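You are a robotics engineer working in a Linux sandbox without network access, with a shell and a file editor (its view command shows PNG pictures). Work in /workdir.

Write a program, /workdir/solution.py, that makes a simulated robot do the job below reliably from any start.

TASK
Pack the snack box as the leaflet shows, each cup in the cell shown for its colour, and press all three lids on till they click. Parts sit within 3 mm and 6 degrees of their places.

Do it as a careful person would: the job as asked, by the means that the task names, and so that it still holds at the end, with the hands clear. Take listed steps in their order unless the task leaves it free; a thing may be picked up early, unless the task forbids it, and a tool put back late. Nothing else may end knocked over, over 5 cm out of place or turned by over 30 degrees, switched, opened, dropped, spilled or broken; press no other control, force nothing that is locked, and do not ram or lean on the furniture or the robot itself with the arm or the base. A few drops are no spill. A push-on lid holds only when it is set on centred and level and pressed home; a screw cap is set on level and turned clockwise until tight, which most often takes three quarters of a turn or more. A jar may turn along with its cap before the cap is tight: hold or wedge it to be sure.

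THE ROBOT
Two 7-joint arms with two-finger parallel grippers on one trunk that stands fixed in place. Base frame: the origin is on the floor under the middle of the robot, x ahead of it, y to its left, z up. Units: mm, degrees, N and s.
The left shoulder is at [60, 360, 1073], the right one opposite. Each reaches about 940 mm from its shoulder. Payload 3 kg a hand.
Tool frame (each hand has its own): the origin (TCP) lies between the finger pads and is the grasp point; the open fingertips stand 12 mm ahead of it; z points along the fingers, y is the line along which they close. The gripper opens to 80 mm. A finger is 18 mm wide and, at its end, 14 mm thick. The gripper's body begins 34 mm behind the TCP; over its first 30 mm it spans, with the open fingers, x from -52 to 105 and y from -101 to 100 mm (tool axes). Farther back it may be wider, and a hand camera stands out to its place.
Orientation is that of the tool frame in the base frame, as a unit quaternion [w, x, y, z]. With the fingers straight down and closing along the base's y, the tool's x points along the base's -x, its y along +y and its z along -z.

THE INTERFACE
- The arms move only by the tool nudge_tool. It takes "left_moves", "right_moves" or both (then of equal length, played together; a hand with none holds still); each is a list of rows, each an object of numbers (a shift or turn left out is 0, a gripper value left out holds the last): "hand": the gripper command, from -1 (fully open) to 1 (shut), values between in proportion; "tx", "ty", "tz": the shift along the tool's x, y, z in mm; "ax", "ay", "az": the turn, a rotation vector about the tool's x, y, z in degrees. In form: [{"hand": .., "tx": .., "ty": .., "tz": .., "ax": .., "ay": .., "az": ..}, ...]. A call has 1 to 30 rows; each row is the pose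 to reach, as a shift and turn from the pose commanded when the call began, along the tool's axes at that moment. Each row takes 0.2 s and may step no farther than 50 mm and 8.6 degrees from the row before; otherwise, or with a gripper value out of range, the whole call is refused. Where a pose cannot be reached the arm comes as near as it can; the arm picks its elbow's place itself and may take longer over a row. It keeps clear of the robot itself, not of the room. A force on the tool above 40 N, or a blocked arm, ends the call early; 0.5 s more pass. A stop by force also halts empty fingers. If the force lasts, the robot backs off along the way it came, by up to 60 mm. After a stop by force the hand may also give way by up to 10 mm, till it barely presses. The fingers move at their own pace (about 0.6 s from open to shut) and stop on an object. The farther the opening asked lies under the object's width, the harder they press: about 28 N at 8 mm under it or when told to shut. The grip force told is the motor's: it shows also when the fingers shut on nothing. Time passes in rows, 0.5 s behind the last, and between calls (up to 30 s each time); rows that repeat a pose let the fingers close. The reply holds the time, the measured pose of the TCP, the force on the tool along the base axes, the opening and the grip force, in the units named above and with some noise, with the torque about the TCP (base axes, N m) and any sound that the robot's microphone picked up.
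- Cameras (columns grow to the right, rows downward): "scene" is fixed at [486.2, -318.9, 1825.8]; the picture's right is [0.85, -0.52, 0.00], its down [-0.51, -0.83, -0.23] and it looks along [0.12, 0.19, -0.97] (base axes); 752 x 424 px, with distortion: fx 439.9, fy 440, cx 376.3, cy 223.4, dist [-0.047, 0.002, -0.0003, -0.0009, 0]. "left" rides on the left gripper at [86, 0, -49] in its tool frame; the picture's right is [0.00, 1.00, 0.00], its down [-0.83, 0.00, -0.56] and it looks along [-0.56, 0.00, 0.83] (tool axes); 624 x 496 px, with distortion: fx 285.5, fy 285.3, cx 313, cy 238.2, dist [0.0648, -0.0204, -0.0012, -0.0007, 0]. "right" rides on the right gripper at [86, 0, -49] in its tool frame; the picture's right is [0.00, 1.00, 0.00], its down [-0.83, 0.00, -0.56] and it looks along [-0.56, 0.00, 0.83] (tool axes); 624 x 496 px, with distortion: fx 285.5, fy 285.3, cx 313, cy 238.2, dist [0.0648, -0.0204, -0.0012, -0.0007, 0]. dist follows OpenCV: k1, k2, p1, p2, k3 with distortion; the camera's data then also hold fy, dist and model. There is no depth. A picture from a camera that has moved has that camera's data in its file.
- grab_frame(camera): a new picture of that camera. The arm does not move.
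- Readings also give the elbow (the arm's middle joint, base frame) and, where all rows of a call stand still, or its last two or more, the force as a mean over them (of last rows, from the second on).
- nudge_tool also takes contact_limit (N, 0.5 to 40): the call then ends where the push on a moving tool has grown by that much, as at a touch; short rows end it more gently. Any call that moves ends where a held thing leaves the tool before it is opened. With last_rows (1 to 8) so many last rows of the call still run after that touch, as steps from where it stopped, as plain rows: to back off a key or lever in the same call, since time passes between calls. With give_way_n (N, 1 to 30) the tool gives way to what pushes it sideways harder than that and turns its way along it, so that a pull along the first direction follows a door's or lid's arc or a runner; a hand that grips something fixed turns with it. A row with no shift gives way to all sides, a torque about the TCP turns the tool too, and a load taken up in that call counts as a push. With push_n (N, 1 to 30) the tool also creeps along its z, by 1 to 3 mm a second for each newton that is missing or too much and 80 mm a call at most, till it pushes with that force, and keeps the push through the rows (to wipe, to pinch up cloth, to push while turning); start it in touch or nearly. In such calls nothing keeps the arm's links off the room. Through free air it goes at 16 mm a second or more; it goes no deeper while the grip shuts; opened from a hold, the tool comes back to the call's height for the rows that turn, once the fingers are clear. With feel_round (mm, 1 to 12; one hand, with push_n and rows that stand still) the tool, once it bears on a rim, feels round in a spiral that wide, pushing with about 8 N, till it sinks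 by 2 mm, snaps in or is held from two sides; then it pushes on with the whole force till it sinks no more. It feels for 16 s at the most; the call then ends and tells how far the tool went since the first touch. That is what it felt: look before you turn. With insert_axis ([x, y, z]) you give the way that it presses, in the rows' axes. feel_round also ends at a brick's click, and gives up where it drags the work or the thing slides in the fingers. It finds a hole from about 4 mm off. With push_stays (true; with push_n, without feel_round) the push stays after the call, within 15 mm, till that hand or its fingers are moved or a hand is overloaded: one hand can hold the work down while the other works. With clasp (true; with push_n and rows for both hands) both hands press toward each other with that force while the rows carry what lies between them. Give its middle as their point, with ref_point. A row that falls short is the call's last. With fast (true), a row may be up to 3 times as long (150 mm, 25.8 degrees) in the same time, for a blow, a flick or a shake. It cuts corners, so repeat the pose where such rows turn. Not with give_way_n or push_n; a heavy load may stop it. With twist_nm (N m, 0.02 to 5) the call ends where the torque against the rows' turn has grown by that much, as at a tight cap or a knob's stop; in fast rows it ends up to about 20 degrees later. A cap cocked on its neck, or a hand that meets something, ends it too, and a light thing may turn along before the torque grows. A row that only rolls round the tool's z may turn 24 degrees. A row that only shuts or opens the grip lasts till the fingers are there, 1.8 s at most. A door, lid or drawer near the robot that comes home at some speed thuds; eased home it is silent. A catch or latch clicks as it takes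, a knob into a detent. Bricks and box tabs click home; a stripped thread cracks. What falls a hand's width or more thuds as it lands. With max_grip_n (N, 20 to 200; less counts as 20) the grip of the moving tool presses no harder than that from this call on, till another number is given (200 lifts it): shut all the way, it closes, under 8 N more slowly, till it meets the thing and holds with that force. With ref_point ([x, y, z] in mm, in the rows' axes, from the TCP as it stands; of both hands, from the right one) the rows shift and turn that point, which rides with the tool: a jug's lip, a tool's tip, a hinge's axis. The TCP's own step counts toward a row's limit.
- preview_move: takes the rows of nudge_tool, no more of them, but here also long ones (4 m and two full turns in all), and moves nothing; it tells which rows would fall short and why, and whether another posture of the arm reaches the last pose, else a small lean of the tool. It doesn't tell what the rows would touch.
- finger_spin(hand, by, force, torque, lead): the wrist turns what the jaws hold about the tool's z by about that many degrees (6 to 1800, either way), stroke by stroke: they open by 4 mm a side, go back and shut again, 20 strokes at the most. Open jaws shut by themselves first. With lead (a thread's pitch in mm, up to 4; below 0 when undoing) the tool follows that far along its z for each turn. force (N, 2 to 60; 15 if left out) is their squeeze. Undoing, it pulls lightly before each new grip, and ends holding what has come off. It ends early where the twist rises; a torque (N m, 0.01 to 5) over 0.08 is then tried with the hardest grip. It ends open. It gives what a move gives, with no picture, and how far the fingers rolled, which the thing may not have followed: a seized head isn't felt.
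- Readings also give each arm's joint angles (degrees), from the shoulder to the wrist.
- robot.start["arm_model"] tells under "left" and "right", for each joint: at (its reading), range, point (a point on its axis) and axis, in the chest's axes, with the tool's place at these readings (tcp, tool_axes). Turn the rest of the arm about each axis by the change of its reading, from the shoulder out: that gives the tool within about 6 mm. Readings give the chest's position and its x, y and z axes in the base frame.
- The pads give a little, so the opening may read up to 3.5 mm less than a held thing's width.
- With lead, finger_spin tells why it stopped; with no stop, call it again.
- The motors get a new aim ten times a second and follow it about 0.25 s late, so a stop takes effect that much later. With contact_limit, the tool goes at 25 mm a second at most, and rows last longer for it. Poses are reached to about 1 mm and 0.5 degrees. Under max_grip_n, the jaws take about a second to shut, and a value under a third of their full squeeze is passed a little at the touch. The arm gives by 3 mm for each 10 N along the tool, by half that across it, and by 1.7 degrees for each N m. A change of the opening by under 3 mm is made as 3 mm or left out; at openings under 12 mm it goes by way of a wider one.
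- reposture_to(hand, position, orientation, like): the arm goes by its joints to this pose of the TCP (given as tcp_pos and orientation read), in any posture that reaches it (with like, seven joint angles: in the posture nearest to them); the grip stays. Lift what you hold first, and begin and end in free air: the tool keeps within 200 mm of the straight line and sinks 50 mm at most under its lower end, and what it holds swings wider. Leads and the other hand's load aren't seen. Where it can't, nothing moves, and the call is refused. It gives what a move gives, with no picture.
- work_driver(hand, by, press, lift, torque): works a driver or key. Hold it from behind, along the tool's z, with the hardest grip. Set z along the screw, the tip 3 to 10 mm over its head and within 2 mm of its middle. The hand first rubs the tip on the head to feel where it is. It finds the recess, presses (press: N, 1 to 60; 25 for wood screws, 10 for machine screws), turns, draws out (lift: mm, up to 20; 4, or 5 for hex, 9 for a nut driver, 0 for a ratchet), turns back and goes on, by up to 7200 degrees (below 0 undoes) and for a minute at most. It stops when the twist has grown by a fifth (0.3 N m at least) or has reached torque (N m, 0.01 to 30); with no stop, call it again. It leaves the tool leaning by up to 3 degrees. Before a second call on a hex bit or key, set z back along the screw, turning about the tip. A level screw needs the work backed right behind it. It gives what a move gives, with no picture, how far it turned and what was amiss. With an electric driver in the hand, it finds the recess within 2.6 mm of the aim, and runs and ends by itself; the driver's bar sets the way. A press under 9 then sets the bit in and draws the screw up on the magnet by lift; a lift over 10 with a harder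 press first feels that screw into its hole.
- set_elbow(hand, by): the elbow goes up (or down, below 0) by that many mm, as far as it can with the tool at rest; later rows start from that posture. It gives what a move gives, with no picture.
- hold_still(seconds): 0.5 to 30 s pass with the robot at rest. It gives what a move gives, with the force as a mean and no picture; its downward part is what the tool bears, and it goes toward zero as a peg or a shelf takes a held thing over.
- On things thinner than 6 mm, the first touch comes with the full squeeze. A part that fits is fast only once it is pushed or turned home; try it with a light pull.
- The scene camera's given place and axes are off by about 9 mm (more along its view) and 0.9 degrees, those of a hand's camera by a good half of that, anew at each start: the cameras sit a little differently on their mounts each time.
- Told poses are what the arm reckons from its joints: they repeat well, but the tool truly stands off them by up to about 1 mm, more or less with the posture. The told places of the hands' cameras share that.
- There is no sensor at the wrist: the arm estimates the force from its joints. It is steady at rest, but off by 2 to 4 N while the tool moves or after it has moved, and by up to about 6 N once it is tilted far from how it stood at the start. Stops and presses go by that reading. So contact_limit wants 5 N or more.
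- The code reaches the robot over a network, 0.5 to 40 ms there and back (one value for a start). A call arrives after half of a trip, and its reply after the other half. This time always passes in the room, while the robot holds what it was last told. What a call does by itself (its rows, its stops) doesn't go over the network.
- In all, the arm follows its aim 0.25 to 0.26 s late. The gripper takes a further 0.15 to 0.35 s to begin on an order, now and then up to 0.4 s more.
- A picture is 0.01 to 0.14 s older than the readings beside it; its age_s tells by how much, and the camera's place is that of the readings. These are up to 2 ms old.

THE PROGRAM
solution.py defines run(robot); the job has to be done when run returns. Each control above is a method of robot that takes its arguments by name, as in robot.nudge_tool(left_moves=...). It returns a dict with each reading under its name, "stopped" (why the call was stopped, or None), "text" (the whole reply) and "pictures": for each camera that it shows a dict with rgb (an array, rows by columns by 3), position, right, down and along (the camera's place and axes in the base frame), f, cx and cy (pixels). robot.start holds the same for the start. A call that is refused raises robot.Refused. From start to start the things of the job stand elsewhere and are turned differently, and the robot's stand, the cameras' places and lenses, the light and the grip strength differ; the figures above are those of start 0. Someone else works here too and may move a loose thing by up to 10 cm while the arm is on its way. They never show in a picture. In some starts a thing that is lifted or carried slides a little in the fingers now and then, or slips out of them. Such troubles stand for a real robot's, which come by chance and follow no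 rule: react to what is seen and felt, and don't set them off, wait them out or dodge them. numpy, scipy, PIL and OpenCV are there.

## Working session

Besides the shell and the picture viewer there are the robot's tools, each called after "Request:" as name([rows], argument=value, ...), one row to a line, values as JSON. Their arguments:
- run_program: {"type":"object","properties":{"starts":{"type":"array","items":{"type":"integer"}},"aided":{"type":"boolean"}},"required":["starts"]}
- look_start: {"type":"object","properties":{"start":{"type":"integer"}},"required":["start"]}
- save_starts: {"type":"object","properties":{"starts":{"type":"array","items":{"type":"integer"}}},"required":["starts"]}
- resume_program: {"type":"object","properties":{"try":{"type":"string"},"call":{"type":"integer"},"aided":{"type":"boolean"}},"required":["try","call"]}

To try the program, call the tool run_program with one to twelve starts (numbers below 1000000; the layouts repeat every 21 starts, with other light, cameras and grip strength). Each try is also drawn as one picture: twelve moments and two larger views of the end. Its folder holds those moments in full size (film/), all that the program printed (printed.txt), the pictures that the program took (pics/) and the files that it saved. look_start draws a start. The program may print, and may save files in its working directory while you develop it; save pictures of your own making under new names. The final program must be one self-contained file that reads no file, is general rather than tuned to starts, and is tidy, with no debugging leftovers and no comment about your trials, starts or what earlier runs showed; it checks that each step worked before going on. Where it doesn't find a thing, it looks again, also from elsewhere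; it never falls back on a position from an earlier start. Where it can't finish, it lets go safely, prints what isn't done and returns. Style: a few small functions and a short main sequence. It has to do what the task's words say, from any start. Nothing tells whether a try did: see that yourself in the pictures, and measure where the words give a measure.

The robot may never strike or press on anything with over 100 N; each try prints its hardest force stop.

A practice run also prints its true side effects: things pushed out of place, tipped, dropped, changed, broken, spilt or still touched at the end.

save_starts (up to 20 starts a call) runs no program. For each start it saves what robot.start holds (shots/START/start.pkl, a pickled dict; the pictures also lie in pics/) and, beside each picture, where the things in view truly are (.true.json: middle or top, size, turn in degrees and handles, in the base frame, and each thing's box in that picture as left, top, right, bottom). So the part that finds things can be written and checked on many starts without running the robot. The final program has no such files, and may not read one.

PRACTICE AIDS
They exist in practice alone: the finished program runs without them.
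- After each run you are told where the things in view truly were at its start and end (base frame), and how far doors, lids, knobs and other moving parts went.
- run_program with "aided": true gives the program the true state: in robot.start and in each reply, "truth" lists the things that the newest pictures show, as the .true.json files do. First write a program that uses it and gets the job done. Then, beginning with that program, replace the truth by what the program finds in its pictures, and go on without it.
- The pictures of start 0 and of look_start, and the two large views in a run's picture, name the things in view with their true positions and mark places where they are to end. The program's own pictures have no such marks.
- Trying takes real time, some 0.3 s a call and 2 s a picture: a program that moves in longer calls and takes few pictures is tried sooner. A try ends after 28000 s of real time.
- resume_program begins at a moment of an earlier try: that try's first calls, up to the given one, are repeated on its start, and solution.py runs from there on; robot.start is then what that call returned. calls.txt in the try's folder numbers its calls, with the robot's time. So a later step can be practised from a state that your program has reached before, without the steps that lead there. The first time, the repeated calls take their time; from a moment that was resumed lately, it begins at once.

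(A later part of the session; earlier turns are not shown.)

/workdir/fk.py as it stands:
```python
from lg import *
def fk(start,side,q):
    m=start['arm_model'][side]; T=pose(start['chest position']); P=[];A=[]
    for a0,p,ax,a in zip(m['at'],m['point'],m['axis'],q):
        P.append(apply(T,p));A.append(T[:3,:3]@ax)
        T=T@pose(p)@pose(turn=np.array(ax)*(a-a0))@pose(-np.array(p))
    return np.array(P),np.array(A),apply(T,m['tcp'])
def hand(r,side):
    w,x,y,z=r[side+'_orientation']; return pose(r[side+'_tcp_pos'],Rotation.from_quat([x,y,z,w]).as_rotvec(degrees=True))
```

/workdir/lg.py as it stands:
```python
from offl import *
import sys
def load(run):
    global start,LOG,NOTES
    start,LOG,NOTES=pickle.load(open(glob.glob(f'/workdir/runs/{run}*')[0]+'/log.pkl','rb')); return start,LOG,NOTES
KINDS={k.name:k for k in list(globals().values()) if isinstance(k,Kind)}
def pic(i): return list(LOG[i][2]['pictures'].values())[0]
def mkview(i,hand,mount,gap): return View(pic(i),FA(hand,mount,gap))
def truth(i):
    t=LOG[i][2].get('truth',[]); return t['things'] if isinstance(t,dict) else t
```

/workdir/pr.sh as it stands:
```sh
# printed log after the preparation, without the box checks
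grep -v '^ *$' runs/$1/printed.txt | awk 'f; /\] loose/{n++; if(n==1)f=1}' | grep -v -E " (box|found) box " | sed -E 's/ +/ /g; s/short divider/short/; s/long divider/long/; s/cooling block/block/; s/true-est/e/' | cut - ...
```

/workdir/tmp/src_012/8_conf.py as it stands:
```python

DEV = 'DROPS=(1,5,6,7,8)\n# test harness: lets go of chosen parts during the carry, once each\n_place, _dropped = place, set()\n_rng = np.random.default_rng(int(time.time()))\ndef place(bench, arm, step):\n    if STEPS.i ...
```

```bash
cd /workdir; cat src/3_arm.py src/4_table.py
```

```text
# ---------------------------------------------------------------- moving

ROW = ("tx", "ty", "tz", "ax", "ay", "az")
CLEAR = TABLE + 82  # all that stands on the table ends below this height
AIM = 34  # the camera looks across the fingers at this angle
SPAN = 712  # the wrist gets this far from the shoulder
HAND, PALM = np.vstack(hand_pieces(80)), np.vstack(hand_pieces(80)[6:])


class Arm:
    """One arm with its gripper and camera."""

    def __init__(self, robot, side):
        self.robot, self.side, self.sign = robot, side, 1 if side == "left" else -1
        self.read(robot.start)
        picture, camera = robot.start["pictures"][side], np.eye(4)
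        camera[:3] = np.transpose([picture[key] for key in ("right", "down", "along", "position")])
        self.mount = pose(*screw(inv(self.pose) @ camera).reshape(2, 3))
        self.shoulder = np.add(robot.start["chest position"], robot.start["arm_model"][side]["point"][1])
        self.aim, self.load, self.calibrated, self.clicked = self.pose, None, False, False
        self.far, self.wall = np.inf, -np.inf

    def read(self, reply):
        w, x, y, z = reply[f"{self.side}_orientation"]
        turn = Rotation.from_quat([x, y, z, w]).as_rotvec(degrees=True)
        self.pose = pose(reply[f"{self.side}_tcp_pos"], turn)
        self.opening, self.elbow = reply[f"{self.side}_opening"], np.array(reply[f"{self.side}_elbow"])
        self.joints = reply[f"{self.side}_joint angles"]

    def send(self, rows, **options):
        """Play rows; True where they ended at a touch that was asked for."""
        reply = self.robot.nudge_tool(**{f"{self.side}_moves": rows}, **options)
        self.read(reply)
        stop = reply["stopped"] or ""
        aim = self.aim @ pose(*np.reshape([rows[-1].get(key, 0) for key in ROW], (2, 3)))
        trust = 1 if stop or gap(aim, self.pose) > 3 or "push_n" in options else .2
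        self.aim = aim @ pose(*screw(inv(aim) @ self.pose).reshape(2, 3) * trust)
        self.clicked |= "snap" in str(reply.get("heard"))
        if self.load and ("left the tool" in stop or self.opening < max(self.load.width - 5, 1.2)):
            self.load = None
            raise Trouble(f"it slipped out of the {self.side} hand", self.pose[:3, 3])
        if stop and "as was asked" not in stop:
            raise Trouble(stop)
        return bool(stop)

    def wrist(self, T):
        """The wrist's middle, from the shoulder, its axis and the forearm's direction at this pose."""
        hub = flange = T[:3, 3] - 207 * T[:3, 2] - self.shoulder
        for _ in range(3):
            span, level = norm(hub), norm(hub[:2])
            bend = .21 + np.arccos(min(1, (span ** 2 + 393 ** 2 - 327 ** 2) / (2 * 393 * span)))
            slope = np.arctan2(hub[2], level) - bend
            forearm = unit(np.array([*hub[:2] / level, np.tan(slope)]))
            axis = unit(np.cross(forearm, T[:3, 2]))
            hub = flange - 88 * np.cross(T[:3, 2], axis)
        return hub, axis, forearm

    def twist(self, T):
        """The last joint's angle from the middle of its range."""
        across = self.wrist(T)[1] @ T[:3, :3]
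        return wrap(np.degrees(np.arctan2(-across[0], across[1])) + 45 * self.sign)

    def bearing(self, point):
        return azimuth(point[:2] - self.shoulder[:2])

    def strain(self, T):
        """How far a pose lies beyond easy reach or past the parts, toward the leaflet or the wall."""
        x, y, z = apply(T, HAND).T
        hub, axis, forearm = self.wrist(T)
        bend, swivel = np.degrees(np.arccos(np.clip(
            [forearm @ T[:3, 2], axis @ unit(np.cross((0, 0, 1), hub))], -1, 1)))
        return np.clip([norm(hub) - SPAN, abs(self.twist(T)) - 150, 1.5 * (24 - bend), swivel - 110,
                        max(x - .8 * (z - TABLE)) - self.far, self.wall - min(y)], 0, None).sum()

    def drawn_in(self, T, span):
        """The nearest pose at which the wrist is no farther out than that."""
        hub = self.wrist(T)[0]
        return pose(-unit(hub) * (1, 1, 0) * 1.1 * max(0, norm(hub) - span)) @ T

    def path(self, goal, pace):
        """Poses on the straight way to a goal, turning about the vertical the way the wrist can."""
        start, goal = self.aim, self.drawn_in(goal, SPAN + 12)
        way = goal[:3, 3] - start[:3, 3]
        _, _, z, w = Rotation.from_matrix((goal @ inv(start))[:3, :3]).as_quat()
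        swing = wrap(2 * np.degrees(np.arctan2(z, w)), self.twist(goal) - self.twist(start))
        lean = screw(inv(flat(0, 0, 0, swing) @ start) @ goal)[3:]
        angle = abs(swing) + norm(lean)
        count = 1 + int(max(norm(way) / pace + angle / 16, angle / 8))
        for part in np.arange(1, count) / count:
            T = flat(0, 0, 0, swing * part) @ start @ pose(turn=lean * part)
            T[:3, 3] = start[:3, 3] + way * part
            yield self.drawn_in(T, SPAN + 4)
        yield from (goal, goal)

    def move(self, goal, pace=40, **options):
        """Go straight to a pose, pace mm to a row; True where a touch ended the move."""
        for _ in range(5):
            rows = [dict(zip(ROW, screw(inv(self.aim) @ T).tolist())) for T in self.path(goal, pace)]
            if self.send(rows[:21], **options):
                return True
            if len(rows) <= 21:
                break
        return False

    def reach(self, goal, pace=15):
        self.move(goal, pace)
        if gap(self.pose, goal) > 3.5:
            raise Trouble(f"the {self.side} arm falls short of a pose")

    def lifted(self, T):
        """That pose, high enough for the hand and its load to pass over the table's things."""
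        points = np.vstack([HAND, apply(self.load.held, np.vstack(self.load.kind.body))]) if self.load else HAND
        return raised(T, max(0, CLEAR - apply(T, points)[:, 2].min()))

    def travel(self, goal):
        near = gap(self.aim, pose((*goal[:2, 3], self.aim[2, 3])) @ pose(turn=screw(goal)[3:])) < 20
        for T in [] if near else [self.lifted(self.aim), self.lifted(goal)]:
            if min(gap(T, self.aim), gap(T, goal)) > 2:
                self.move(T, 25 if self.load else 40)
        self.move(goal, 25 if self.load else 40)
        if self.joints[5] < 12:
            self.unwind(goal)
        if abs(np.cross(unit(self.wrist(goal)[0] * (1, 1, 0)), self.elbow - self.shoulder)[2]) > 45:
            self.read(self.robot.set_elbow(hand=self.side, by=100))
            self.aim = self.pose

    def unwind(self, goal):
        """Bring a wrist that has flipped over back to its usual posture."""
        high = raised(self.lifted(goal), 80)
        self.move(raised(self.aim, 80))
        x, y, z, w = Rotation.from_matrix(high[:3, :3]).as_quat()
        self.read(self.robot.reposture_to(hand=self.side, position=high[:3, 3].tolist(), orientation=[w, x, y, z],
                                          like=list(self.robot.start[f"{self.side}_joint angles"])))
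        self.aim = self.pose
        self.move(goal, 25)

    def grip(self, opening):
        self.load = None
        self.send([{"hand": float(np.clip(1 - opening / 40, -1, 1))}] * 3)

    def look(self):
        return View(self.robot.grab_frame(camera=self.side)["pictures"][self.side], self)

    def vantage(self, point, distance, turns=(0, -60, -120, -170, 60), steepest=10):
        """A steep view of a point that is in easy reach."""
        def view(turn, slant):
            T = down(point, self.bearing(point) + turn * self.sign, AIM - slant)
            return pose(point - apply(T @ self.mount, (0, 0, distance + max(0, slant - AIM) * 5))) @ T

        def cost(choice):
            T = view(*choice)
            return (self.strain(T) + choice[1] + abs(self.twist(T) - self.twist(self.aim)) / 30
                    + max(0, 360 - norm(self.wrist(T)[0])) / 4)

        return self.drawn_in(view(*min(product(turns, range(steepest, 65, 5)), key=cost)), SPAN)

    def look_from(self, T):
        if self.opening < 75:
            self.move(self.lifted(self.aim))
            self.grip(80)
        self.travel(T)
        return self.look()

# ---------------------------------------------------------------- the table

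class Bench:
    """Both arms and what they have found out about the table."""

    def __init__(self, robot):
        self.left, self.right = self.arms = Arm(robot, "left"), Arm(robot, "right")
        self.box, self.looker, self.last_seen = None, None, None
        self.loose, self.packed, self.tried, self.dragged = [], [], [], []

    def home(self, arm):
        """A pose out of the other arm's way, with the box in view."""
        x, y = (620, 0) if self.box is None else self.box[:2, 3]
        return down((max(540, x - 60), y + 20 + 350 * arm.sign, TABLE + 230), -90 * arm.sign, -12)

    def other(self, arm):
        return self.left if arm is self.right else self.right

    def use(self, arm):
        """Take the other arm out of this one's way."""
        other = self.other(arm)
        if gap(self.home(other), other.pose) > 30:
            other.travel(self.home(other))
        return arm

    def arm_for(self, point):
        return self.use(self.left if point[1] > self.box[1, 3] else self.right)

    def things(self):
        return [(BOX, self.box)] + self.loose + [(step.kind, self.box @ step.slot) for step in self.packed]

    def obstacles(self):
        return np.vstack([apply(T, edges(kind.body)) for kind, T in self.things()])


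def box_shift(bench, view):
    """Where the picture shows the box, if that is close to where it stood."""
    T = fit(BOX, bench.box, [view], (3, 3, 0, 0, 0, 1), (8, 5, 3, 2, 2))
    note("box", BOX, T, [view], bench.box)
    return T if view.arm.calibrated and support(view, BOX, T) > .5 else None


def find_box(bench, arm):
    """Look for the box where it was last seen, then from farther away."""
    spots = [(650, 0, 380), (520, 0, 380), (780, 0, 380), (650, 150 * arm.sign, 380)]
    if bench.box is not None:
        spots.insert(0, (*bench.box[:2, 3], 230))
    for x, y, distance in spots:
        view = arm.look_from(arm.vantage(np.array([x, y, TABLE + 40]), distance))
        T = None if bench.box is None else box_shift(bench, view)
        for T in [T] if T is not None else [T for _, T in detect(BOX, [view], (x, y), 350, TABLE)]:
            ahead = -90 if bench.box is None else heading(bench.box)
            bench.box = flat(*T[:2, 3], TABLE, heading(T) + 180 * (abs(wrap(heading(T) - ahead)) > 90))
            bench.looker = arm
            note("found", BOX, bench.box, [view])
            return view
    raise Lost("the box is not to be seen")


def calibrate(bench, arm):
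    """Find how the camera sits on the hand from several views of the box."""
    told = arm.mount
    for _ in range(3):
        find_box(bench, bench.use(arm))
        middle = apply(bench.box, (0, 0, 40))
        aside = apply(flat(0, 0, 0, arm.bearing(middle)), (0, 100, 0))
        views = [arm.look_from(arm.vantage(middle + side * aside, distance, [turn], slant))
                 for turn, slant, distance, side in (
                     (60, 20, 210, 0), (0, 34, 300, 0), (0, 20, 250, 1), (0, 20, 250, -1),
                     (0, 4, 190, 0), (-60, 20, 210, 0), (-120, 14, 230, 0), (-170, 20, 210, 0))]
        box, arm.mount = align(
            BOX, views, lambda x: (bench.box @ flat(*x[:2], 0, x[2]), told @ pose(x[3:6], x[6:])),
            (15, 15, 3, 6, 6, 12, 1, 1, 1), (30, 20, 12, 8, 5, 3, 2, 2))
        note("calib", BOX, box, views)
        if min(support(view, BOX, box) for view in views) > .6:
            bench.box, arm.calibrated = box, True
            return
        arm.mount = told
    raise Lost(f"the {arm.side} camera's pictures of the box do not agree")


def survey(bench, arm, middle):
    """Pictures of this arm's side of the table."""
    bench.use(arm)
    return [arm.look_from(arm.vantage(np.array([middle[0] + x, middle[1] + y * arm.sign, TABLE]), 330, [0]))
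            for x, y in ((-80, 220), (-60, 340), (120, 340), (100, 220))]


def take_stock(bench, views, middle):
    """Note the loose parts in both arms' pictures: the surest ones, and no more than the job takes."""
    wanted = [step.kind for step in STEPS]
    found = [(share, kind, T) for arm in bench.arms for kind in dict.fromkeys(wanted)
             for share, T in detect(kind, views[arm], middle + (30, 290 * arm.sign), 380, TABLE + TRAY)
             if on_table(views[arm], T)]
    for _, kind, T in sorted(found, key=lambda item: -item[0]):
        if kind in wanted and not any(covers(*thing, centre(kind, T), 5) for thing in bench.things()):
            wanted.remove(kind)
            bench.loose.append((kind, T))
    note("loose", [(k.name, desc(T)) for k, T in bench.loose])


def on_table(views, T, margin=-20):
    """Whether a pose lies that far within the table's top as the pictures show it."""
    grid = table_grid(T[:2, 3], 300, 10, TABLE)
    wood = np.nan_to_num([view.overhead("wood", grid) for view in views]).mean(0) > .3
    hull = cv2.convexHull(grid[wood][:, :2].astype(np.float32)) if wood.sum() > 2 else None
    return hull is not None and cv2.pointPolygonTest(hull, tuple(T[:2, 3]), True) > margin


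# ---------------------------------------------------------------- making the box reachable

def overreach(bench, box):
    """How far the box's cells lie beyond the reach of upright hands."""
    cells = apply(box, list(product((-67, 67), (-34, 34), [0])))
    return max(0, max(norm((cells - arm.shoulder)[:, :2], axis=1).max() for arm in bench.arms) - 775)


def free_place(bench, views):
    """The nearest pose of the box, on bare table, at which both arms reach all its cells."""
    grid = table_grid(bench.box[:2, 3], 450, 5, TABLE)
    seen = np.nan_to_num([view.overhead("wood", grid) for view in views]).max(0)
    under_box = np.all(abs(apply(inv(bench.box), grid)[..., :2]) < (122, 89), axis=2)
    taken = cv2.medianBlur(((seen < .5) & ~under_box).astype(np.float32), 3)
    foot = np.array(list(product(np.linspace(-116, 116, 30), np.linspace(-83, 83, 22), [0])))

    def cost(step):
        stages = [pose((step[0] * part, step[1] * part, 0)) @ bench.box @ flat(0, 0, 0, step[2] * part)
                  for part in (.5, 1)]
        blocked = sum(sample(taken, (apply(T, foot) - grid[0, 0])[None, :, :2] / 5).sum() for T in stages)
        return overreach(bench, stages[1]) + 1.5 * blocked + .15 * norm(step[:2]) + .4 * abs(step[2])

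    x, y, turn = min(product(range(-250, 30, 10), range(-120, 121, 10), (-24, -12, 0, 12, 24)), key=cost)
    return pose((x, y, 0)) @ bench.box @ flat(0, 0, 0, turn)


def bring_box(bench, goal):
    """Slide the box to a pose, holding it by its wall."""
    holds = [down((x, y, BOX.tips + 12), yaw + flip) for flip in (0, 180)
             for x, y, yaw in ((0, 67.5, 0), (0, -67.5, 0), (100.5, 30, 90), (-100.5, -30, 90),
                               (100.5, -30, 90), (-100.5, 30, 90))]

    def cost(choice):
        arm, grasp = choice
        return sum(10 * arm.strain(raised(T @ grasp, 30)) + abs(arm.twist(T @ grasp)) / 30
                   + (T @ grasp)[0, 3] / 30 + abs(grasp[0, 3]) / 30 for T in (bench.box, goal))

    arm, grasp = min(product(bench.arms, holds), key=cost)
    find_box(bench, bench.use(arm))
    arm.travel(raised(bench.box @ grasp, 30))
    arm.grip(34)
    if not arm.move(bench.box @ grasp, 6, contact_limit=7):
        arm.grip(0)
        arm.move(raised(goal @ grasp, .5), 10, contact_limit=12)
        bench.box = flat(*(arm.pose @ inv(grasp))[:2, 3], TABLE, heading(arm.pose @ inv(grasp)))
        arm.grip(24)
    arm.move(raised(arm.aim, 40))
    find_box(bench, arm)


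def prepare(bench):
    """Find the box and the parts, bring the box within reach and calibrate the cameras on it."""
    first = find_box(bench, bench.use(bench.left))
    middle = bench.box[:2, 3]
    views = {arm: survey(bench, arm, middle) for arm in bench.arms}
    goal = free_place(bench, [first] + views[bench.left] + views[bench.right])
    note("bring", desc(bench.box), overreach(bench, bench.box), desc(goal), overreach(bench, goal))
    for _ in range(3):
        if overreach(bench, bench.box) - overreach(bench, goal) > 12:
            bring_box(bench, goal)
    for arm in bench.arms:
        calibrate(bench, arm)
    take_stock(bench, views, middle)
    x, y, _ = np.transpose([T[:3, 3] for _, T in bench.things()])
    for arm in bench.arms:
        arm.far, arm.wall = max(x) + 60, min(y) - 110
```

```bash
cd /workdir; cat src/5_grasp.py src/8_conf.py src/9_dev.py drop.txt mk.sh
```

```text
# ---------------------------------------------------------------- choosing a hold

HOPELESS = 200  # no hold is tried that costs more


def edges(pieces):
    """Points along the rims and sides of prisms."""
    points = []
    for piece in pieces:
        rings = piece.reshape(2, -1, 3)
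        for a, b in zip(rings.swapaxes(0, 1), np.roll(rings, 1, axis=1).swapaxes(0, 1)):
            rims = np.linspace(a, b, 1 + int(norm(a[1] - b[1]) / 4), endpoint=False)
            points.append(np.linspace(rims[:, 0], rims[:, 1], 3).reshape(-1, 3))
    return np.vstack(points)


def clearance(hand, opening, obstacles):
    """The hand's least distance from the obstacles on its way in, negative where it hits one."""
    points = apply(inv(hand), obstacles[norm(obstacles - hand[:3, 3], axis=1) < 160])
    return min(np.maximum(piece.min(0) - (0, 0, 50) - points, points - piece.max(0)).max(1).min(initial=50)
               for piece in hand_pieces(opening))


def awkwardness(bench, arm, hand, opening, obstacles):
    """What speaks against bringing the fingers to this pose, an earlier failure there included."""
    hub, axis, _ = arm.wrist(hand)
    offsets = obstacles - arm.shoulder - hub
    along = offsets @ axis
    wrist = np.maximum(norm(offsets - np.outer(along, axis), axis=1) - 60, abs(along - 37) - 100).min()
    body = apply(hand, PALM)[:, 2].min() - TABLE - TRAY
    room = min(wrist, body, clearance(hand, opening, obstacles))
    unlike = [norm(hand[:3, 3] - T[:3, 3]) + 40 * norm(np.cross(hand[:3, 1], T[:3, 1])) for T in bench.tried]
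    return (4 * arm.strain(hand) + 3 * max(0, 6 - room) + 20 * max(0, 2 - room) + abs(arm.twist(hand)) / 90
            + sum(max(0, 50 - 2 * distance) for distance in unlike))


def hold(kind, pitch=0, aside=0):
    """The hand's pose on a part that it holds from above."""
    return down((-aside, 0, kind.tips + overhang(pitch)), 0, pitch)


def overhang(pitch):
    """How far the fingertips of a pitched hand reach below its grasp point."""
    return 12 * np.cos(np.radians(pitch)) + 9 * abs(np.sin(np.radians(pitch)))


def plan_drop(arm, kind, held, place):
    """What the best turn of the part in its place costs, and that turn."""
    def cost(turn):
        hand = place @ turn @ inv(held)
        return 3 * arm.strain(hand) + abs(wrap(heading(hand) - arm.bearing(hand[:3, 3]))) / 30

    best = min((flat(0, 0, 0, turn) for turn in ((45, 135, 225, 315) if kind.round else (0, 180))), key=cost)
    return cost(best), best


def top_holds(bench, arm, step, asides=(0,)):
    """Holds from above, each with what it costs to set the part down with it."""
    kind = step.kind
    holds = [(hold(kind, pitch, aside), .3 * pitch + abs(aside) / 4)
             for pitch in range(0, 45 if kind.round else 25, 5) for aside in asides]
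    return [(grasp, cost + plan_drop(arm, kind, inv(grasp), bench.box @ step.slot)[0]) for grasp, cost in holds]


def plan_grasp(bench, arm, step, T):
    """The best hold from above: its cost, the part's pose turned to suit it, and the hand's pose on that."""
    kind, obstacles = step.kind, bench.obstacles()

    def cost(choice):
        turn, (grasp, drop) = choice
        hand = T @ flat(0, 0, 0, turn) @ grasp
        return (awkwardness(bench, arm, hand, kind.width + 16, obstacles) + drop
                + 15 * abs(hand[2, 1]) + 15 * max(0, -hand[2, 0]))

    choice = min(product(range(0, 360, 10 if kind.round else 180),
                         top_holds(bench, arm, step)), key=cost)
    note("grasp", choice[0], round(np.degrees(np.arcsin(choice[1][0][2, 0]))), round(cost(choice)))
    return cost(choice), T @ flat(0, 0, 0, choice[0]), choice[1][0]


def holds_on(kind, T):
    """Poses and widths at which a hand can close on a part: a fallen cup is taken near its foot,
    a fallen divider by its long edges."""
    if not fallen(kind, T):
        return [(T @ flat(0, 0, 0, turn) @ hold(kind, pitch), kind.width)
                for turn in range(0, 360, 20 if kind.round else 180) for pitch in (0, 20)]
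    ways = list(product((0, 180), (0, 15, 30)))
    if kind.round:
        return [(down(apply(T, (0, 0, 14)), azimuth(T[:3, 2]) + flip, pitch), 48) for flip, pitch in ways]
    holds = []
    for (flip, pitch), x in product(ways, (-56, -40, 40, 56) + (-85, 85) * (kind is LONG)):
        low, high = sorted(apply(T, [(x, 0, 0), (x, 0, kind.height)]), key=lambda end: end[2])
        point = (*(low + high)[:2] / 2, low[2] - 4.5 + overhang(pitch))
        if high[2] - low[2] < 21:
            holds.append((down(point, azimuth(T[:3, 0]) + flip, pitch), norm((high - low)[:2])))
    return holds


def difficulty(bench, arm, kind, T, obstacles):
    return min((awkwardness(bench, arm, hand, width + 14, obstacles) for hand, width in holds_on(kind, T)),
               default=2 * HOPELESS)


def plan_drag(bench, arm, kind, T, view):
    """What it costs to draw a part to where it can be held, the shut hand's pose on it, and the shift."""
    obstacles, middle, points = bench.obstacles(), centre(kind, T), apply(T, edges(kind.body))
    frame = flat(*middle[:2], TABLE + 4, azimuth(T[:3, 2]) + 90 if fallen(kind, T) else heading(T))
    rest = frame @ kind.lying if fallen(kind, T) else frame
    half, lowest = abs(apply(inv(frame), points)[:, :2]).max(0), points[:, 2].min()
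    hands = sorted((backed(down(middle, yaw, pitch), 12) for yaw in range(0, 360, 30) for pitch in (0, 20)),
                   key=lambda hand: awkwardness(bench, arm, hand, 0, obstacles))[:8]
    higher = obstacles[obstacles[:, 2] > lowest + 3]

    def overlap(shift):
        return (half - abs(apply(inv(frame), higher - shift)[:, :2])).min(1).max(initial=0)

    def plan(shift):
        ground = apply(pose(shift) @ rest, edges(kind.body))[None]
        bare = np.nan_to_num(np.fmax(view.overhead("wood", ground), view.overhead(kind.colour, ground)), nan=.7)
        efforts = [sum(awkwardness(bench, arm, pose(shift * part) @ hand, 0, obstacles) for part in (0, 1))
                   for hand in hands]
        stuck = [unit(shift) @ unit(way) for start, way in bench.dragged if norm(start - middle) < 15]
        cost = (difficulty(bench, arm, kind, pose(shift) @ rest, obstacles) + min(efforts) + norm(shift) / 5
                + 15 * np.ptp(np.maximum.accumulate([overlap(shift * part) for part in np.linspace(0, 1, 9)]))
                + 100 * (lowest < TABLE + TRAY / 2) * (1 - bare.mean()) + 100 * np.sum(np.clip(stuck, 0, 1) ** 3))
        return cost, hands[np.argmin(efforts)], shift

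    shifts = [apply(flat(0, 0, 0, yaw), (length, 0, 0)) for yaw in range(0, 360, 24) for length in (35, 60, 90)]
    return min((plan(shift) for shift in shifts if on_table([view], pose(middle + shift), 25)),
               key=lambda plan: plan[0], default=(np.inf, None, None))


def meetings(bench, giver, side, grasp):
    """Poses of a part in the air at which the two holds lean apart, each toward its own arm."""
    across, up = unit(grasp[:3, 2] - side[:3, 2]) * giver.sign, -unit(grasp[:3, 2] + side[:3, 2])
    turn = np.eye(4)
    turn[:3, :3] = np.cross(across, up), across, up
    return [flat(x, bench.box[1, 3] + y * giver.sign, TABLE + 190, yaw) @ pose(turn=(0, lean, 0)) @ turn
            for x, y, yaw, lean in product((560, 620), (0, 110), (-30, 0, 30), (0, 20))]


def plan_handover(bench, giver, step, T):
    """The best handover: its cost, the first hold and its width, the second hold and its turn, where they meet."""
    kind, taker, obstacles = step.kind, bench.other(giver), bench.obstacles()
    holds = top_holds(bench, taker, step, [0] + [18, -18] * (kind in DIVIDERS) + [35, -35] * (kind is SHORT))
    sides = [(awkwardness(bench, giver, hand, width + 14, obstacles), inv(T) @ hand, width)
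             for hand, width in holds_on(kind, T)]
    pairs = []
    for first, side, width in sorted(sides, key=lambda item: item[0])[:20]:
        fingers = apply(side, edges(hand_pieces(width + 16)))
        turns = azimuth(side[:3, 1]) + np.arange(0, 360, 90) if kind.round else (0, 180)
        for (grasp, drop), turn in product(holds, [flat(0, 0, 0, turn) for turn in turns]):
            room = clearance(turn @ grasp, kind.width + 16, fingers)
            if room > 3:
                pairs.append((first + drop + max(0, 10 - room) + 10 * abs(side[2, 2]), side, width, grasp, turn))
    plans = [(cost + 4 * giver.strain(at @ side) + 4 * taker.strain(at @ turn @ grasp)
              + taker.strain(backed(at @ turn @ grasp, 110)), side, width, grasp, turn, at)
             for cost, side, width, grasp, turn in sorted(pairs, key=lambda pair: pair[0])[:80]
             for at in meetings(bench, giver, side, turn @ grasp)]
    plan = min(plans, key=lambda plan: plan[0], default=[np.inf])
    note("handover", round(plan[0], 1), sorted(round(s[0]) for s in sides)[:3], *[screw(p)[:3].round() for p in plan if np.ndim(p)])
    return plan

DEV = 'DROPS=(6,7,8,10); TIP=1\n# test harness: lets go of chosen parts during the carry, once each\n_place, _dropped, ALL = place, set(), list(STEPS)\nSTEPS[:] = [ALL[n] for n in globals().get(\'KEEP\', range(15))]\n_rng = np.random.default_rng(int(time.time()))\ndef place(bench, arm, step):\n    if ALL.index(step) in DROPS and step not in _dropped:\n        _dropped.add(step)\n        start = arm.aim\n        way = list(arm.path(arm.lifted(start), 25))\n        arm.aim = way[-1]\n        slot = step.slot @ plan_drop(arm, step.kind, arm.load.held, bench.box @ step.slot)[1]\n        rest = list(arm.path(arm.lifted(bench.box @ slot @ inv(arm.load.held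)), 25))\n        arm.aim = start\n        k = len(way) - 2 + int(_rng.random() ** 1.3 * len(rest) * .7)\n        poses = (way + rest)[:k + 4]\n        if step.kind in CUPS and globals().get(\'TIP\'):\n            k = max(k, len(way)); poses = (way + rest)[:k]\n            arm.move(poses[-1], 25); start = arm.aim\n            poses, k = [raised(start, 4 * n) @ pose(turn=(0, 8 * n, 0)) for n in (1, 2, 3, 4, 5, 5, 5, 5)], 5\n        rows = [dict(zip(ROW, screw(inv(start) @ T).tolist())) for T in poses]\n        for row in rows[k:]:\n            row[\'hand\'] = float(np.clip(1 - (arm.opening + 14) / 40, -1, 1))\n        arm.load = None\n        arm.send(rows[:30])\n        raise Trouble(f"TEST drop at row {k}/{len(way)}+{len(rest)}", arm.pose[:3, 3])\n    return _place(bench, arm, step)\n'

# ---------------------------------------------------------------- practice-only logging
import pickle, sys, traceback, time
np.set_printoptions(linewidth=250, suppress=True, precision=1)
LOG, NOTES = [], []
def desc(T):
    return f"({T[0,3]:.1f},{T[1,3]:.1f},{T[2,3]:.1f}) y{heading(T):.1f} t{tilt(T):.1f}"
def note(what, *a):
    if a and isinstance(a[0], Kind):
        kind, T, views = a[:3]
        s = f"{what} {kind.name} {desc(T)} sup {[round(float(support(v, kind, T)), 2) for v in views]}"
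        if len(a) > 3: s += f" off {screw(inv(a[3]) @ T)}"
        truth = next((r['truth'] for n, k, r in LOG[::-1] if isinstance(r, dict) and 'truth' in r), None)
        if truth:
            truth = truth['things'] if isinstance(truth, dict) else truth
            mid = apply(T, (0, 0, 27 if kind is BOX else kind.height / 2))
            c = [t for t in truth if t['name'].endswith(kind.name)]
            if c:
                t = min(c, key=lambda t: norm(t['centre'] - mid))
                s += f" | true-est {t['centre'] - mid} y{t['yaw']} t{t['tilt']}"
        NOTES.append((what, kind.name, T, [(v.index, v.hand, v.arm.mount, v.gap) for v in views]))
        print(f"[{len(LOG)}] n{len(NOTES) - 1}", s)
    else:
        print(f"[{len(LOG)}]", what, *a)
_init = View.__init__
def _vinit(self, picture, arm):
    _init(self, picture, arm); self.index, self.gap = len(LOG) - 1, arm.opening
View.__init__ = _vinit
class Tap:
    def __init__(s, robot):
        s.robot, s.start, s.Refused = robot, robot.start, robot.Refused
    def __getattr__(s, name):
        def call(**kw):
            r = getattr(s.robot, name)(**kw)
            LOG.append((name, kw, r))
            odd = [l for l in r['text'].split('\n') if not l.startswith(('t:', 'left_', 'right_', 'chest', 'taken', 'left joints', 'right joints'))]
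            side = 'left' if 'left_moves' in kw else 'right'
            odd = [l for l in odd if not l.startswith("stops so far")]
            if name != "set_elbow" and odd or VERBOSE and name == 'nudge_tool' and (len(kw) > 1 or 'hand' in kw[side + '_moves'][0]):
                print(f"   [{len(LOG) - 1}] {side} t{r.get('t')}", {k: v for k, v in kw.items() if 'moves' not in k}, r.get(side + '_tcp_pos'), 'F', r.get(side + '_contact_force'), 'open', r.get(side + '_opening'), r.get(side + '_gripper_force'), ' / '.join(odd).replace(': the force on the tool changed by as much as was asked', ' TOUCH').split('; the commanded')[0][:230])
            return r
        return call
VERBOSE = False
exec(DEV)
_run = run
def run(robot):
    try:
        _run(Tap(robot))
    except Exception:
        traceback.print_exc(file=sys.stdout)
    pickle.dump((robot.start, LOG, NOTES), open('log.pkl', 'wb'))
    print('cpu', time.process_time(), '\n' + ' ' * 3000)
# test harness: lets go of chosen parts during the carry, once each
_place, _dropped, ALL = place, set(), list(STEPS)
STEPS[:] = [ALL[n] for n in globals().get('KEEP', range(15))]
_rng = np.random.default_rng(int(time.time()))
def place(bench, arm, step):
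    if ALL.index(step) in DROPS and step not in _dropped:
        _dropped.add(step)
        start = arm.aim
        way = list(arm.path(arm.lifted(start), 25))
        arm.aim = way[-1]
        slot = step.slot @ plan_drop(arm, step.kind, arm.load.held, bench.box @ step.slot)[1]
        rest = list(arm.path(arm.lifted(bench.box @ slot @ inv(arm.load.held)), 25))
        arm.aim = start
        k = len(way) - 2 + int(_rng.random() ** 1.3 * len(rest) * .7)
        poses = (way + rest)[:k + 4]
        if step.kind in CUPS and globals().get('TIP'):
            k = max(k, len(way)); poses = (way + rest)[:k]
            arm.move(poses[-1], 25); start = arm.aim
            poses, k = [raised(start, 4 * n) @ pose(turn=(0, 8 * n, 0)) for n in (1, 2, 3, 4, 5, 5, 5, 5)], 5
        rows = [dict(zip(ROW, screw(inv(start) @ T).tolist())) for T in poses]
        for row in rows[k:]:
            row['hand'] = float(np.clip(1 - (arm.opening + 14) / 40, -1, 1))
        arm.load = None
        arm.send(rows[:30])
        raise Trouble(f"TEST drop at row {k}/{len(way)}+{len(rest)}", arm.pose[:3, 3])
    return _place(bench, arm, step)
# sh mk.sh [python lines for the test harness] [harness file]
cd /workdir; python3 - "$1" "$2" <<'P'
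import sys
t=sys.argv[1]+'\n'+(open(sys.argv[2]).read() if sys.argv[2] else '')
open('src/8_conf.py','w').write('\nDEV = '+repr(t)+'\n')
P
cat src/[1-9]*.py > solution.py; python3 -c "import runpy; runpy.run_path('solution.py')"
```

```bash
cd /workdir; cat src/6_job.py; cat show.py; cat pq.sh
```

```text
# ---------------------------------------------------------------- finding and picking

@dataclass
class Load:
    """A part in the fingers: its pose in the tool frame, and the hand's pose that puts it back."""
    kind: Kind
    width: float
    held: np.ndarray
    source: np.ndarray


@dataclass(eq=False)
class Step:
    """A part, its place in the box's frame, and from how far above that it is let go."""
    kind: Kind
    slot: np.ndarray
    drop: float = 1
    pot: "Step" = None
    clicked: bool = False
    error: tuple = (0, 0)

    @property
    def aim(self):
        """Where the part is taken: a dip lid goes to its pot as that was last seen."""
        return pose((*self.pot.error, 0)) @ self.slot if self.pot else self.slot


def strays(bench, kind, views, middle, radius):
    """Poses of parts of this kind that are not yet accounted for, each with how likely it is the lost one."""
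    for view, (other, T) in product(views, bench.things()[1:]):
        if other.colour == kind.colour:
            view.hide(other.body, T, 9)
    note("search", kind, flat(*middle[:2], TABLE), views)
    return [(belief(kind, T, views) - norm(centre(kind, T) - bench.last_seen) / 2500
             - max(0, centre(kind, T)[0] - bench.left.far + 60) / 120, right_way_up(kind, T, views), views)
            for T in stray_poses(kind, views, middle, radius)
            if -4 < centre(kind, T)[2] - TABLE < 110 and on_table(views, T)]


def search(bench, kind):
    """Look for a part from three sides of the point where it was lost, then all over the table."""
    point, middle = bench.last_seen, bench.box[:2, 3]
    arm = bench.arm_for(point)
    views = [arm.look_from(arm.vantage(np.array([*point[:2], TABLE + 20]), 280, [turn], 15))
             for turn in (50, 0, -60)]
    found = strays(bench, kind, views, point, 250)
    for arm in (arm, bench.other(arm)):
        if all(item[0] < .72 for item in found):
            found += strays(bench, kind, survey(bench, arm, middle), middle + (30, 250 * arm.sign), 380)
    share, T, views = max(found, key=lambda item: item[0], default=(0, None, None))
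    if share < .6:
        raise Lost(f"the {kind.name} is not to be seen")
    note("stray", kind, T, views)
    return T


def locate(bench, kind):
    """The arm that is to fetch a part of this kind, its view of it and the part's pose."""
    known = [n for n, (other, _) in enumerate(bench.loose) if other is kind]
    if not known:
        raise Trouble("it has not been found yet", bench.box[:3, 3])
    _, guess = bench.loose.pop(min(known, key=lambda n: 10 * tilt(bench.loose[n][1])
                                   + norm(bench.loose[n][1][:2, 3] - bench.box[:2, 3])))
    bench.last_seen = centre(kind, guess)
    arm = bench.arm_for(bench.last_seen)
    if bench.looker is not arm:
        find_box(bench, arm)
    view = arm.look_from(arm.vantage(bench.last_seen, 200 + kind.height / 2))
    T = settle(kind, guess, [view], .5)
    note("locate", kind, T, [view], guess)
    if support(view, kind, T) < (.6 if kind is LID else .5):
        raise Trouble("it is no longer where it was")
    return arm, view, T


def seize(bench, arm, kind, T, grasp, width, first):
    """Look at a part once more from close by and close the fingers on it."""
    arm.travel(backed(T @ grasp, 55))
    views, other = [first, arm.look()], bench.other(arm)
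    for view in views:
        view.hide(hand_pieces(other.opening), other.pose)
    T = fit(kind, T, views, [2] * 6, about=T @ kind.middle) if other.load else settle(kind, T, views, 1)
    note("pick", kind, T, views)
    if min(support(view, kind, T) for view in views) < (.55 if kind is LID else .4):
        raise Trouble("it is no longer where it was")
    goal = T @ grasp
    bench.tried.append(goal)
    arm.grip(width + (14 if fallen(kind, T) else 16))
    arm.reach(backed(goal, 50))
    if arm.move(goal, 4, contact_limit=7):
        if gap(arm.pose, goal) > 7:
            raise Trouble("the fingers met something")
        arm.move(backed(arm.aim, -1.5))
    arm.grip(width - 9)
    if abs(arm.opening - width) > 4 or arm.opening < 1.2:
        raise Trouble("the fingers missed it")
    bench.tried.pop()
    arm.load = Load(kind, arm.opening, inv(grasp), goal)


def hand_over(bench, giver, kind, T, first, side, width, grasp, turn, meeting):
    """Take up a fallen part and pass it to the other hand, which takes it from its top."""
    taker = bench.other(giver)
    seize(bench, giver, kind, T, side, width, first)
    giver.move(raised(giver.aim, 110), 25)
    view = giver.look()
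    side_now = inv(fit(kind, giver.pose @ inv(side), [view], (3, 1, 4, 10, 8, 2), (16, 10, 6, 4, 3, 2), giver.pose)) @ giver.pose
    note("lifted", kind, giver.pose @ inv(side_now), [view], giver.pose @ inv(side))
    giver.travel(meeting @ side)
    held = giver.pose @ inv(side_now) @ turn
    seize(bench, taker, kind, held, grasp, kind.width, taker.look_from(backed(held @ grasp, 110)))
    taker.load.source = taker.drawn_in(flat(*centre(kind, T)[:2], TABLE + TRAY, heading(taker.aim)) @ grasp, SPAN)
    giver.grip(width + 16)
    giver.move(backed(giver.aim, 70), 20)
    return bench.use(taker)


def drag(bench, arm, hand, shift):
    """Set the shut fingers on a part that cannot be held where it is, and draw it aside."""
    bench.dragged.append((backed(hand, -12)[:3, 3], shift))
    arm.travel(raised(hand, 55))
    arm.grip(0)
    arm.move(raised(hand, -10), 3, contact_limit=6)
    arm.move(raised(arm.aim, -2.5))
    arm.move(pose(shift) @ arm.aim, 5, push_n=5, contact_limit=14)
    arm.move(raised(arm.aim, 50), 15)


def pick(bench, step):
    """Take the step's part; gives the arm that holds it."""
    kind = step.kind
    arm, view, T = locate(bench, kind)
    cost, *plan = (plan_handover if fallen(kind, T) else plan_grasp)(bench, arm, step, T)
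    easy = 30 if tilt(T) > 20 else 100
    if cost > easy:
        effort, hand, shift = plan_drag(bench, arm, kind, T, view)
        note("drag", round(effort), shift)
        if effort < min(cost - easy, HOPELESS):
            drag(bench, arm, hand, shift)
            raise Trouble("it had to be drawn clear first", arm.pose[:3, 3])
    if cost > HOPELESS:
        raise Lost(f"the hands cannot get at the {kind.name}")
    if fallen(kind, T):
        return hand_over(bench, arm, kind, T, view, *plan)
    seize(bench, arm, kind, *plan, kind.width, view)
    return arm


# ---------------------------------------------------------------- placing

def sight_box(bench, arm):
    """Whether the box stands where it did; the other hand looks where the load blocks the view."""
    load, watcher = arm.load, bench.other(arm)
    if load.kind in (BLOCK, LID):
        view = watcher.look()
        view.hide(hand_pieces(arm.opening), arm.pose, 12)
    else:
        view = arm.look()
    view.hide(load.kind.body, arm.pose @ load.held, 14)
    T = box_shift(bench, view)
    if T is None or gap(T, bench.box) > 6:
        find_box(bench, bench.use(watcher))
        return False
    if view.arm is arm:
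        bench.box = T
    return True


def way_in(arm, step, slot, held):
    """The hand's poses from over a place down to it. A divider dips one corner into its groove,
    feels for the wall there and only then comes level."""
    depth = TABLE + RIM - slot[2, 3]
    if step.kind not in DIVIDERS:
        return [raised(slot, up) @ inv(held) for up in (depth + 17, step.drop)]
    half = step.kind.pieces[0][:, 0].max()
    ways = [[slot @ pose((end * (half + out), 0, up + 7), (0, end * lean, 0)) @ pose((-end * half, 0, -7)) @ inv(held)
             for out, up, lean in ((-.3, depth + 7, 6), (-.3, depth - 7, 6), (2.2, depth - 7, 6),
                                   (1.2, depth - 7, 6), (1.2, depth - 8, 0), (1.2, step.drop, 0))]
            for end in (1, -1)]
    return min(ways, key=lambda way: arm.strain(way[0]))


def place(bench, arm, step):
    held = arm.load.held
    slot = step.aim @ plan_drop(arm, step.kind, held, bench.box @ step.slot)[1]
    for _ in range(3):
        bench.use(arm).travel(raised(bench.box @ slot @ inv(held), RIM + 22 - slot[2, 3]))
        if sight_box(bench, arm):
            break
    first, *way = way_in(arm, step, bench.box @ slot, held)
    arm.reach(first)
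    arm.clicked = False
    touched = any(arm.move(T, 2 if gap(T, arm.aim) < 20 else 4, contact_limit=7) for T in way)
    note("short by", touched, screw(inv(way[-1]) @ arm.pose))
    if touched and arm.pose[2, 3] - way[-1][2, 3] > (1.5 if step.kind is BLOCK else 11):
        raise Trouble("it does not go into its place")
    bench.last_seen = arm.pose[:3, 3]
    release(arm)


def release(arm):
    arm.grip(arm.opening + (7 if arm.load and arm.load.kind is BLOCK else 10))
    arm.move(backed(arm.aim, 50), 15)


def let_go(bench):
    """Set down what a hand still holds, and lift the hands clear."""
    for arm in sorted(bench.arms, key=lambda arm: arm.load is not None):
        if arm.load:
            bench.use(arm).travel(raised(arm.load.source, 40))
            arm.move(raised(arm.load.source, -10), 4, contact_limit=7)
            bench.last_seen = arm.pose[:3, 3]
        if arm.opening < 75:
            release(arm)


def press(bench, arm, step):
    """Push on a lid's middle with the shut fingers, harder and harder till it clicks."""
    T = down(apply(bench.box @ step.aim, (0, 0, step.kind.height + 12)), heading(arm.pose))
    arm.grip(0)
    arm.reach(raised(T, 14))
    arm.move(raised(T, -4), 1, contact_limit=5)
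    for force in (10, 15, 20, 25, 30, 30):
        if not arm.clicked:
            arm.send([{}] * 6, push_n=force)
            note("press", force, arm.clicked, arm.pose[2, 3] - T[2, 3])
    step.clicked = arm.clicked
    arm.move(raised(T, 30), 15)
    if not step.clicked:
        raise Trouble("it did not click")


# ---------------------------------------------------------------- checking

def inspect(bench, arm, step):
    """A picture of a packed part, and its pose in the box's frame."""
    kind, T = step.kind, bench.box @ step.slot
    top, across = apply(T, (0, 0, kind.height)), (heading(T) + 90 - arm.bearing(T[:3, 3])) * arm.sign
    view = arm.look_from(arm.vantage(top, 200, (across, across + 180), 20) if kind in DIVIDERS
                         else arm.vantage(top, 200, steepest=0))
    box = box_shift(bench, view)
    if box is not None:
        bench.box, bench.looker = box, arm
    elif kind is not LID:
        view = find_box(bench, arm)
    spread = ((1, .3, 5, .3, 4, .3) if kind in DIVIDERS else (3, 3, 4, 3, 3, 3) if kind is BLOCK
              else (3, 3, .5, .5, .5, 3))
    T = fit(kind, bench.box @ step.slot, [view], spread)
    note("after", kind, T, [view], bench.box @ step.slot)
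    return view, inv(bench.box) @ T


def seated(step, T):
    """Whether a pose in the box's frame is the step's place, near enough to be left or centred."""
    shift = abs(T[:3, 3] - step.slot[:3, 3])
    square = step.kind.round or abs(wrap(2 * (heading(T) - heading(step.slot)))) < 10
    return max(shift[:2]) < 8 and shift[2] < 4 and tilt(T) < 5 and square


def confirm(bench, arm, step):
    """Check that the part sits in its place, and slide a cup or a lidded pot to its cell's middle."""
    kind, bench.last_seen = step.kind, apply(bench.box, step.slot[:3, 3])
    for good in (1.3, 1.3, 1.8, 2.2, 2.8):
        view, T = inspect(bench, arm, step)
        if support(view, kind, bench.box @ T) < (.7 if kind.round else .4) or not seated(step, T):
            raise Trouble("it does not sit in its place")
        step.error = (T - step.slot)[:2, 3]
        if not kind.round or norm(step.error) < good:
            return
        note("centring", step.error)
        seize(bench, arm, kind, *plan_grasp(bench, arm, step, bench.box @ T)[1:], kind.width, view)
        arm.move(pose(-bench.box[:3, :2] @ step.error) @ arm.aim, 1)
        release(arm)
    raise Trouble("it does not stay in its cell's middle")


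def account_for(bench, step, T):
    """Note a part that was found again: as loose, or as packed where it sits in a place of its kind."""
    for other in STEPS:
        if (other.kind is step.kind and other not in bench.packed and seated(other, inv(bench.box) @ T)
                and (other.clicked or other.kind not in LIDS)):
            return bench.packed.append(other)
    bench.loose.append((step.kind, T))


# ---------------------------------------------------------------- the job

def pack(bench, step):
    """Get one part into its place, finding it again after each mishap."""
    for attempt in range(12):
        try:
            if attempt:
                let_go(bench)
                account_for(bench, step, search(bench, step.kind))
            if step in bench.packed:
                return confirm(bench, bench.use(bench.looker), step) if step.kind.round else None
            arm = pick(bench, step)
            place(bench, arm, step)
            if step.kind in LIDS:
                press(bench, arm, step)
            confirm(bench, arm, step)
            return bench.packed.append(step)
        except Trouble as trouble:
            print(f"{step.kind.name}: {trouble}")
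            bench.last_seen = bench.last_seen if trouble.point is None else trouble.point
            bench.packed = [other for other in bench.packed if other is not step]
    raise Lost(f"the {step.kind.name} could not be packed")


POTS = [Step(POT, flat(0, y, DECK)) for y in (33.3, -33.3)]
STEPS = ([Step(SHORT, flat(x, 0, FLOOR, 90)) for x in (33, -33)]
         + [Step(BLOCK, flat(x, 0, FLOOR, 90), drop) for x, drop in ((-66.3, 42), (0, 24), (66.3, 42))]
         + [Step(LONG, flat(0, 0, DECK))]
         + [Step(kind, flat(x, y, DECK)) for kind, x, y in (
             (OLIVE, -66.3, 33.3), (CHEESE, 66.3, -33.3), (CUCUMBER, 66.3, 33.3), (PEPPER, -66.3, -33.3))]
         + POTS + [Step(DIP_LID, raised(pot.slot, 36), 2, pot) for pot in POTS]
         + [Step(LID, flat(0, 0, 45), 2)])


def run(robot):
    bench = Bench(robot)
    try:
        prepare(bench)
        for step in STEPS:
            pack(bench, step)
    except (Lost, Trouble, robot.Refused) as reason:
        print(f"Stopped, as {reason}. Not done:", ", ".join(s.kind.name for s in STEPS if s not in bench.packed))
    let_go(bench)
    for arm in bench.arms:
        arm.travel(bench.home(arm))
# python3 show.py run:n[:k] ... -> tmp/a.jpg, crops round the noted pose
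from fk import *
ims=[];lab=[];cur=None
for a in sys.argv[1:]:
    run,n,*k=a.split(':')
    if run!=cur: start,LOG,NOTES=load(run); cur=run
    what,name,T,vs=NOTES[int(n)]; kind=KINDS[name]
    for j in ([int(k[0])] if k else range(len(vs))):
        v=mkview(*vs[j]); s=1.5
        im=cv2.resize(v.rgb*1.15,None,fx=s,fy=s,interpolation=cv2.INTER_CUBIC)
        for p in outline(v,kind,T)[1][::2]: cv2.circle(im,tuple(np.round((p+.5)*s-.5).astype(int).tolist()),1,(1,0,1),-1)
        u=np.clip((v.project(centre(kind,T))*s).astype(int),0,[int(624*s),int(496*s)]); h=200
        ims.append(u8(np.pad(im,((h,h),(h,h),(0,0)))[u[1]:u[1]+2*h,u[0]:u[0]+2*h])); lab.append(f"{run[4:]} {n} {what}")
sheet(ims,'a.jpg',min(4,len(ims)),1,lab)
# short log
sh pr.sh $1 ${2:-150} | grep -v -E "\] n[0-9]+ (search|locate)|\] grasp" | sed -E 's/stops so far: [0-9]+(, the hardest at [0-9]+ N)?//; s/stopped in row [0-9]+ \([a-z]+ hand\)//; s/contact_limit/cl/' | grep -v -E "^ \[[0-9]+\] (left|right) t[0-9.]+ \{\}.* [0-9.]+ *$"
```

```bash
cd /workdir; python3 show.py 015_start7:57 015_start7:59 015_start7:63; cat fk.py; ls runs | tail; ls runs/015_start17 runs/015_start17/film
```

```text
from lg import *
def fk(start,side,q):
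    m=start['arm_model'][side]; T=pose(start['chest position']); P=[];A=[]
    for a0,p,ax,a in zip(m['at'],m['point'],m['axis'],q):
        P.append(apply(T,p));A.append(T[:3,:3]@ax)
        T=T@pose(p)@pose(turn=np.array(ax)*(a-a0))@pose(-np.array(p))
    return np.array(P),np.array(A),apply(T,m['tcp'])
def hand(r,side):
    w,x,y,z=r[side+'_orientation']; return pose(r[side+'_tcp_pos'],Rotation.from_quat([x,y,z,w]).as_rotvec(degrees=True))
011_start9
012_start17
012_start9
013_start3
013_start9
014_start3
014_start6
014_start9
015_start17
015_start7
runs/015_start17:
calls.txt
film
film.png
log.pkl
pics
printed.txt
solution.py

runs/015_start17/film:
00_0s.png
01_24s.png
02_44s.png
03_72s.png
04_96s.png
05_131s.png
06_155s.png
07_197s.png
08_236s.png
09_293s.png
10_345s.png
11_422s.png
```

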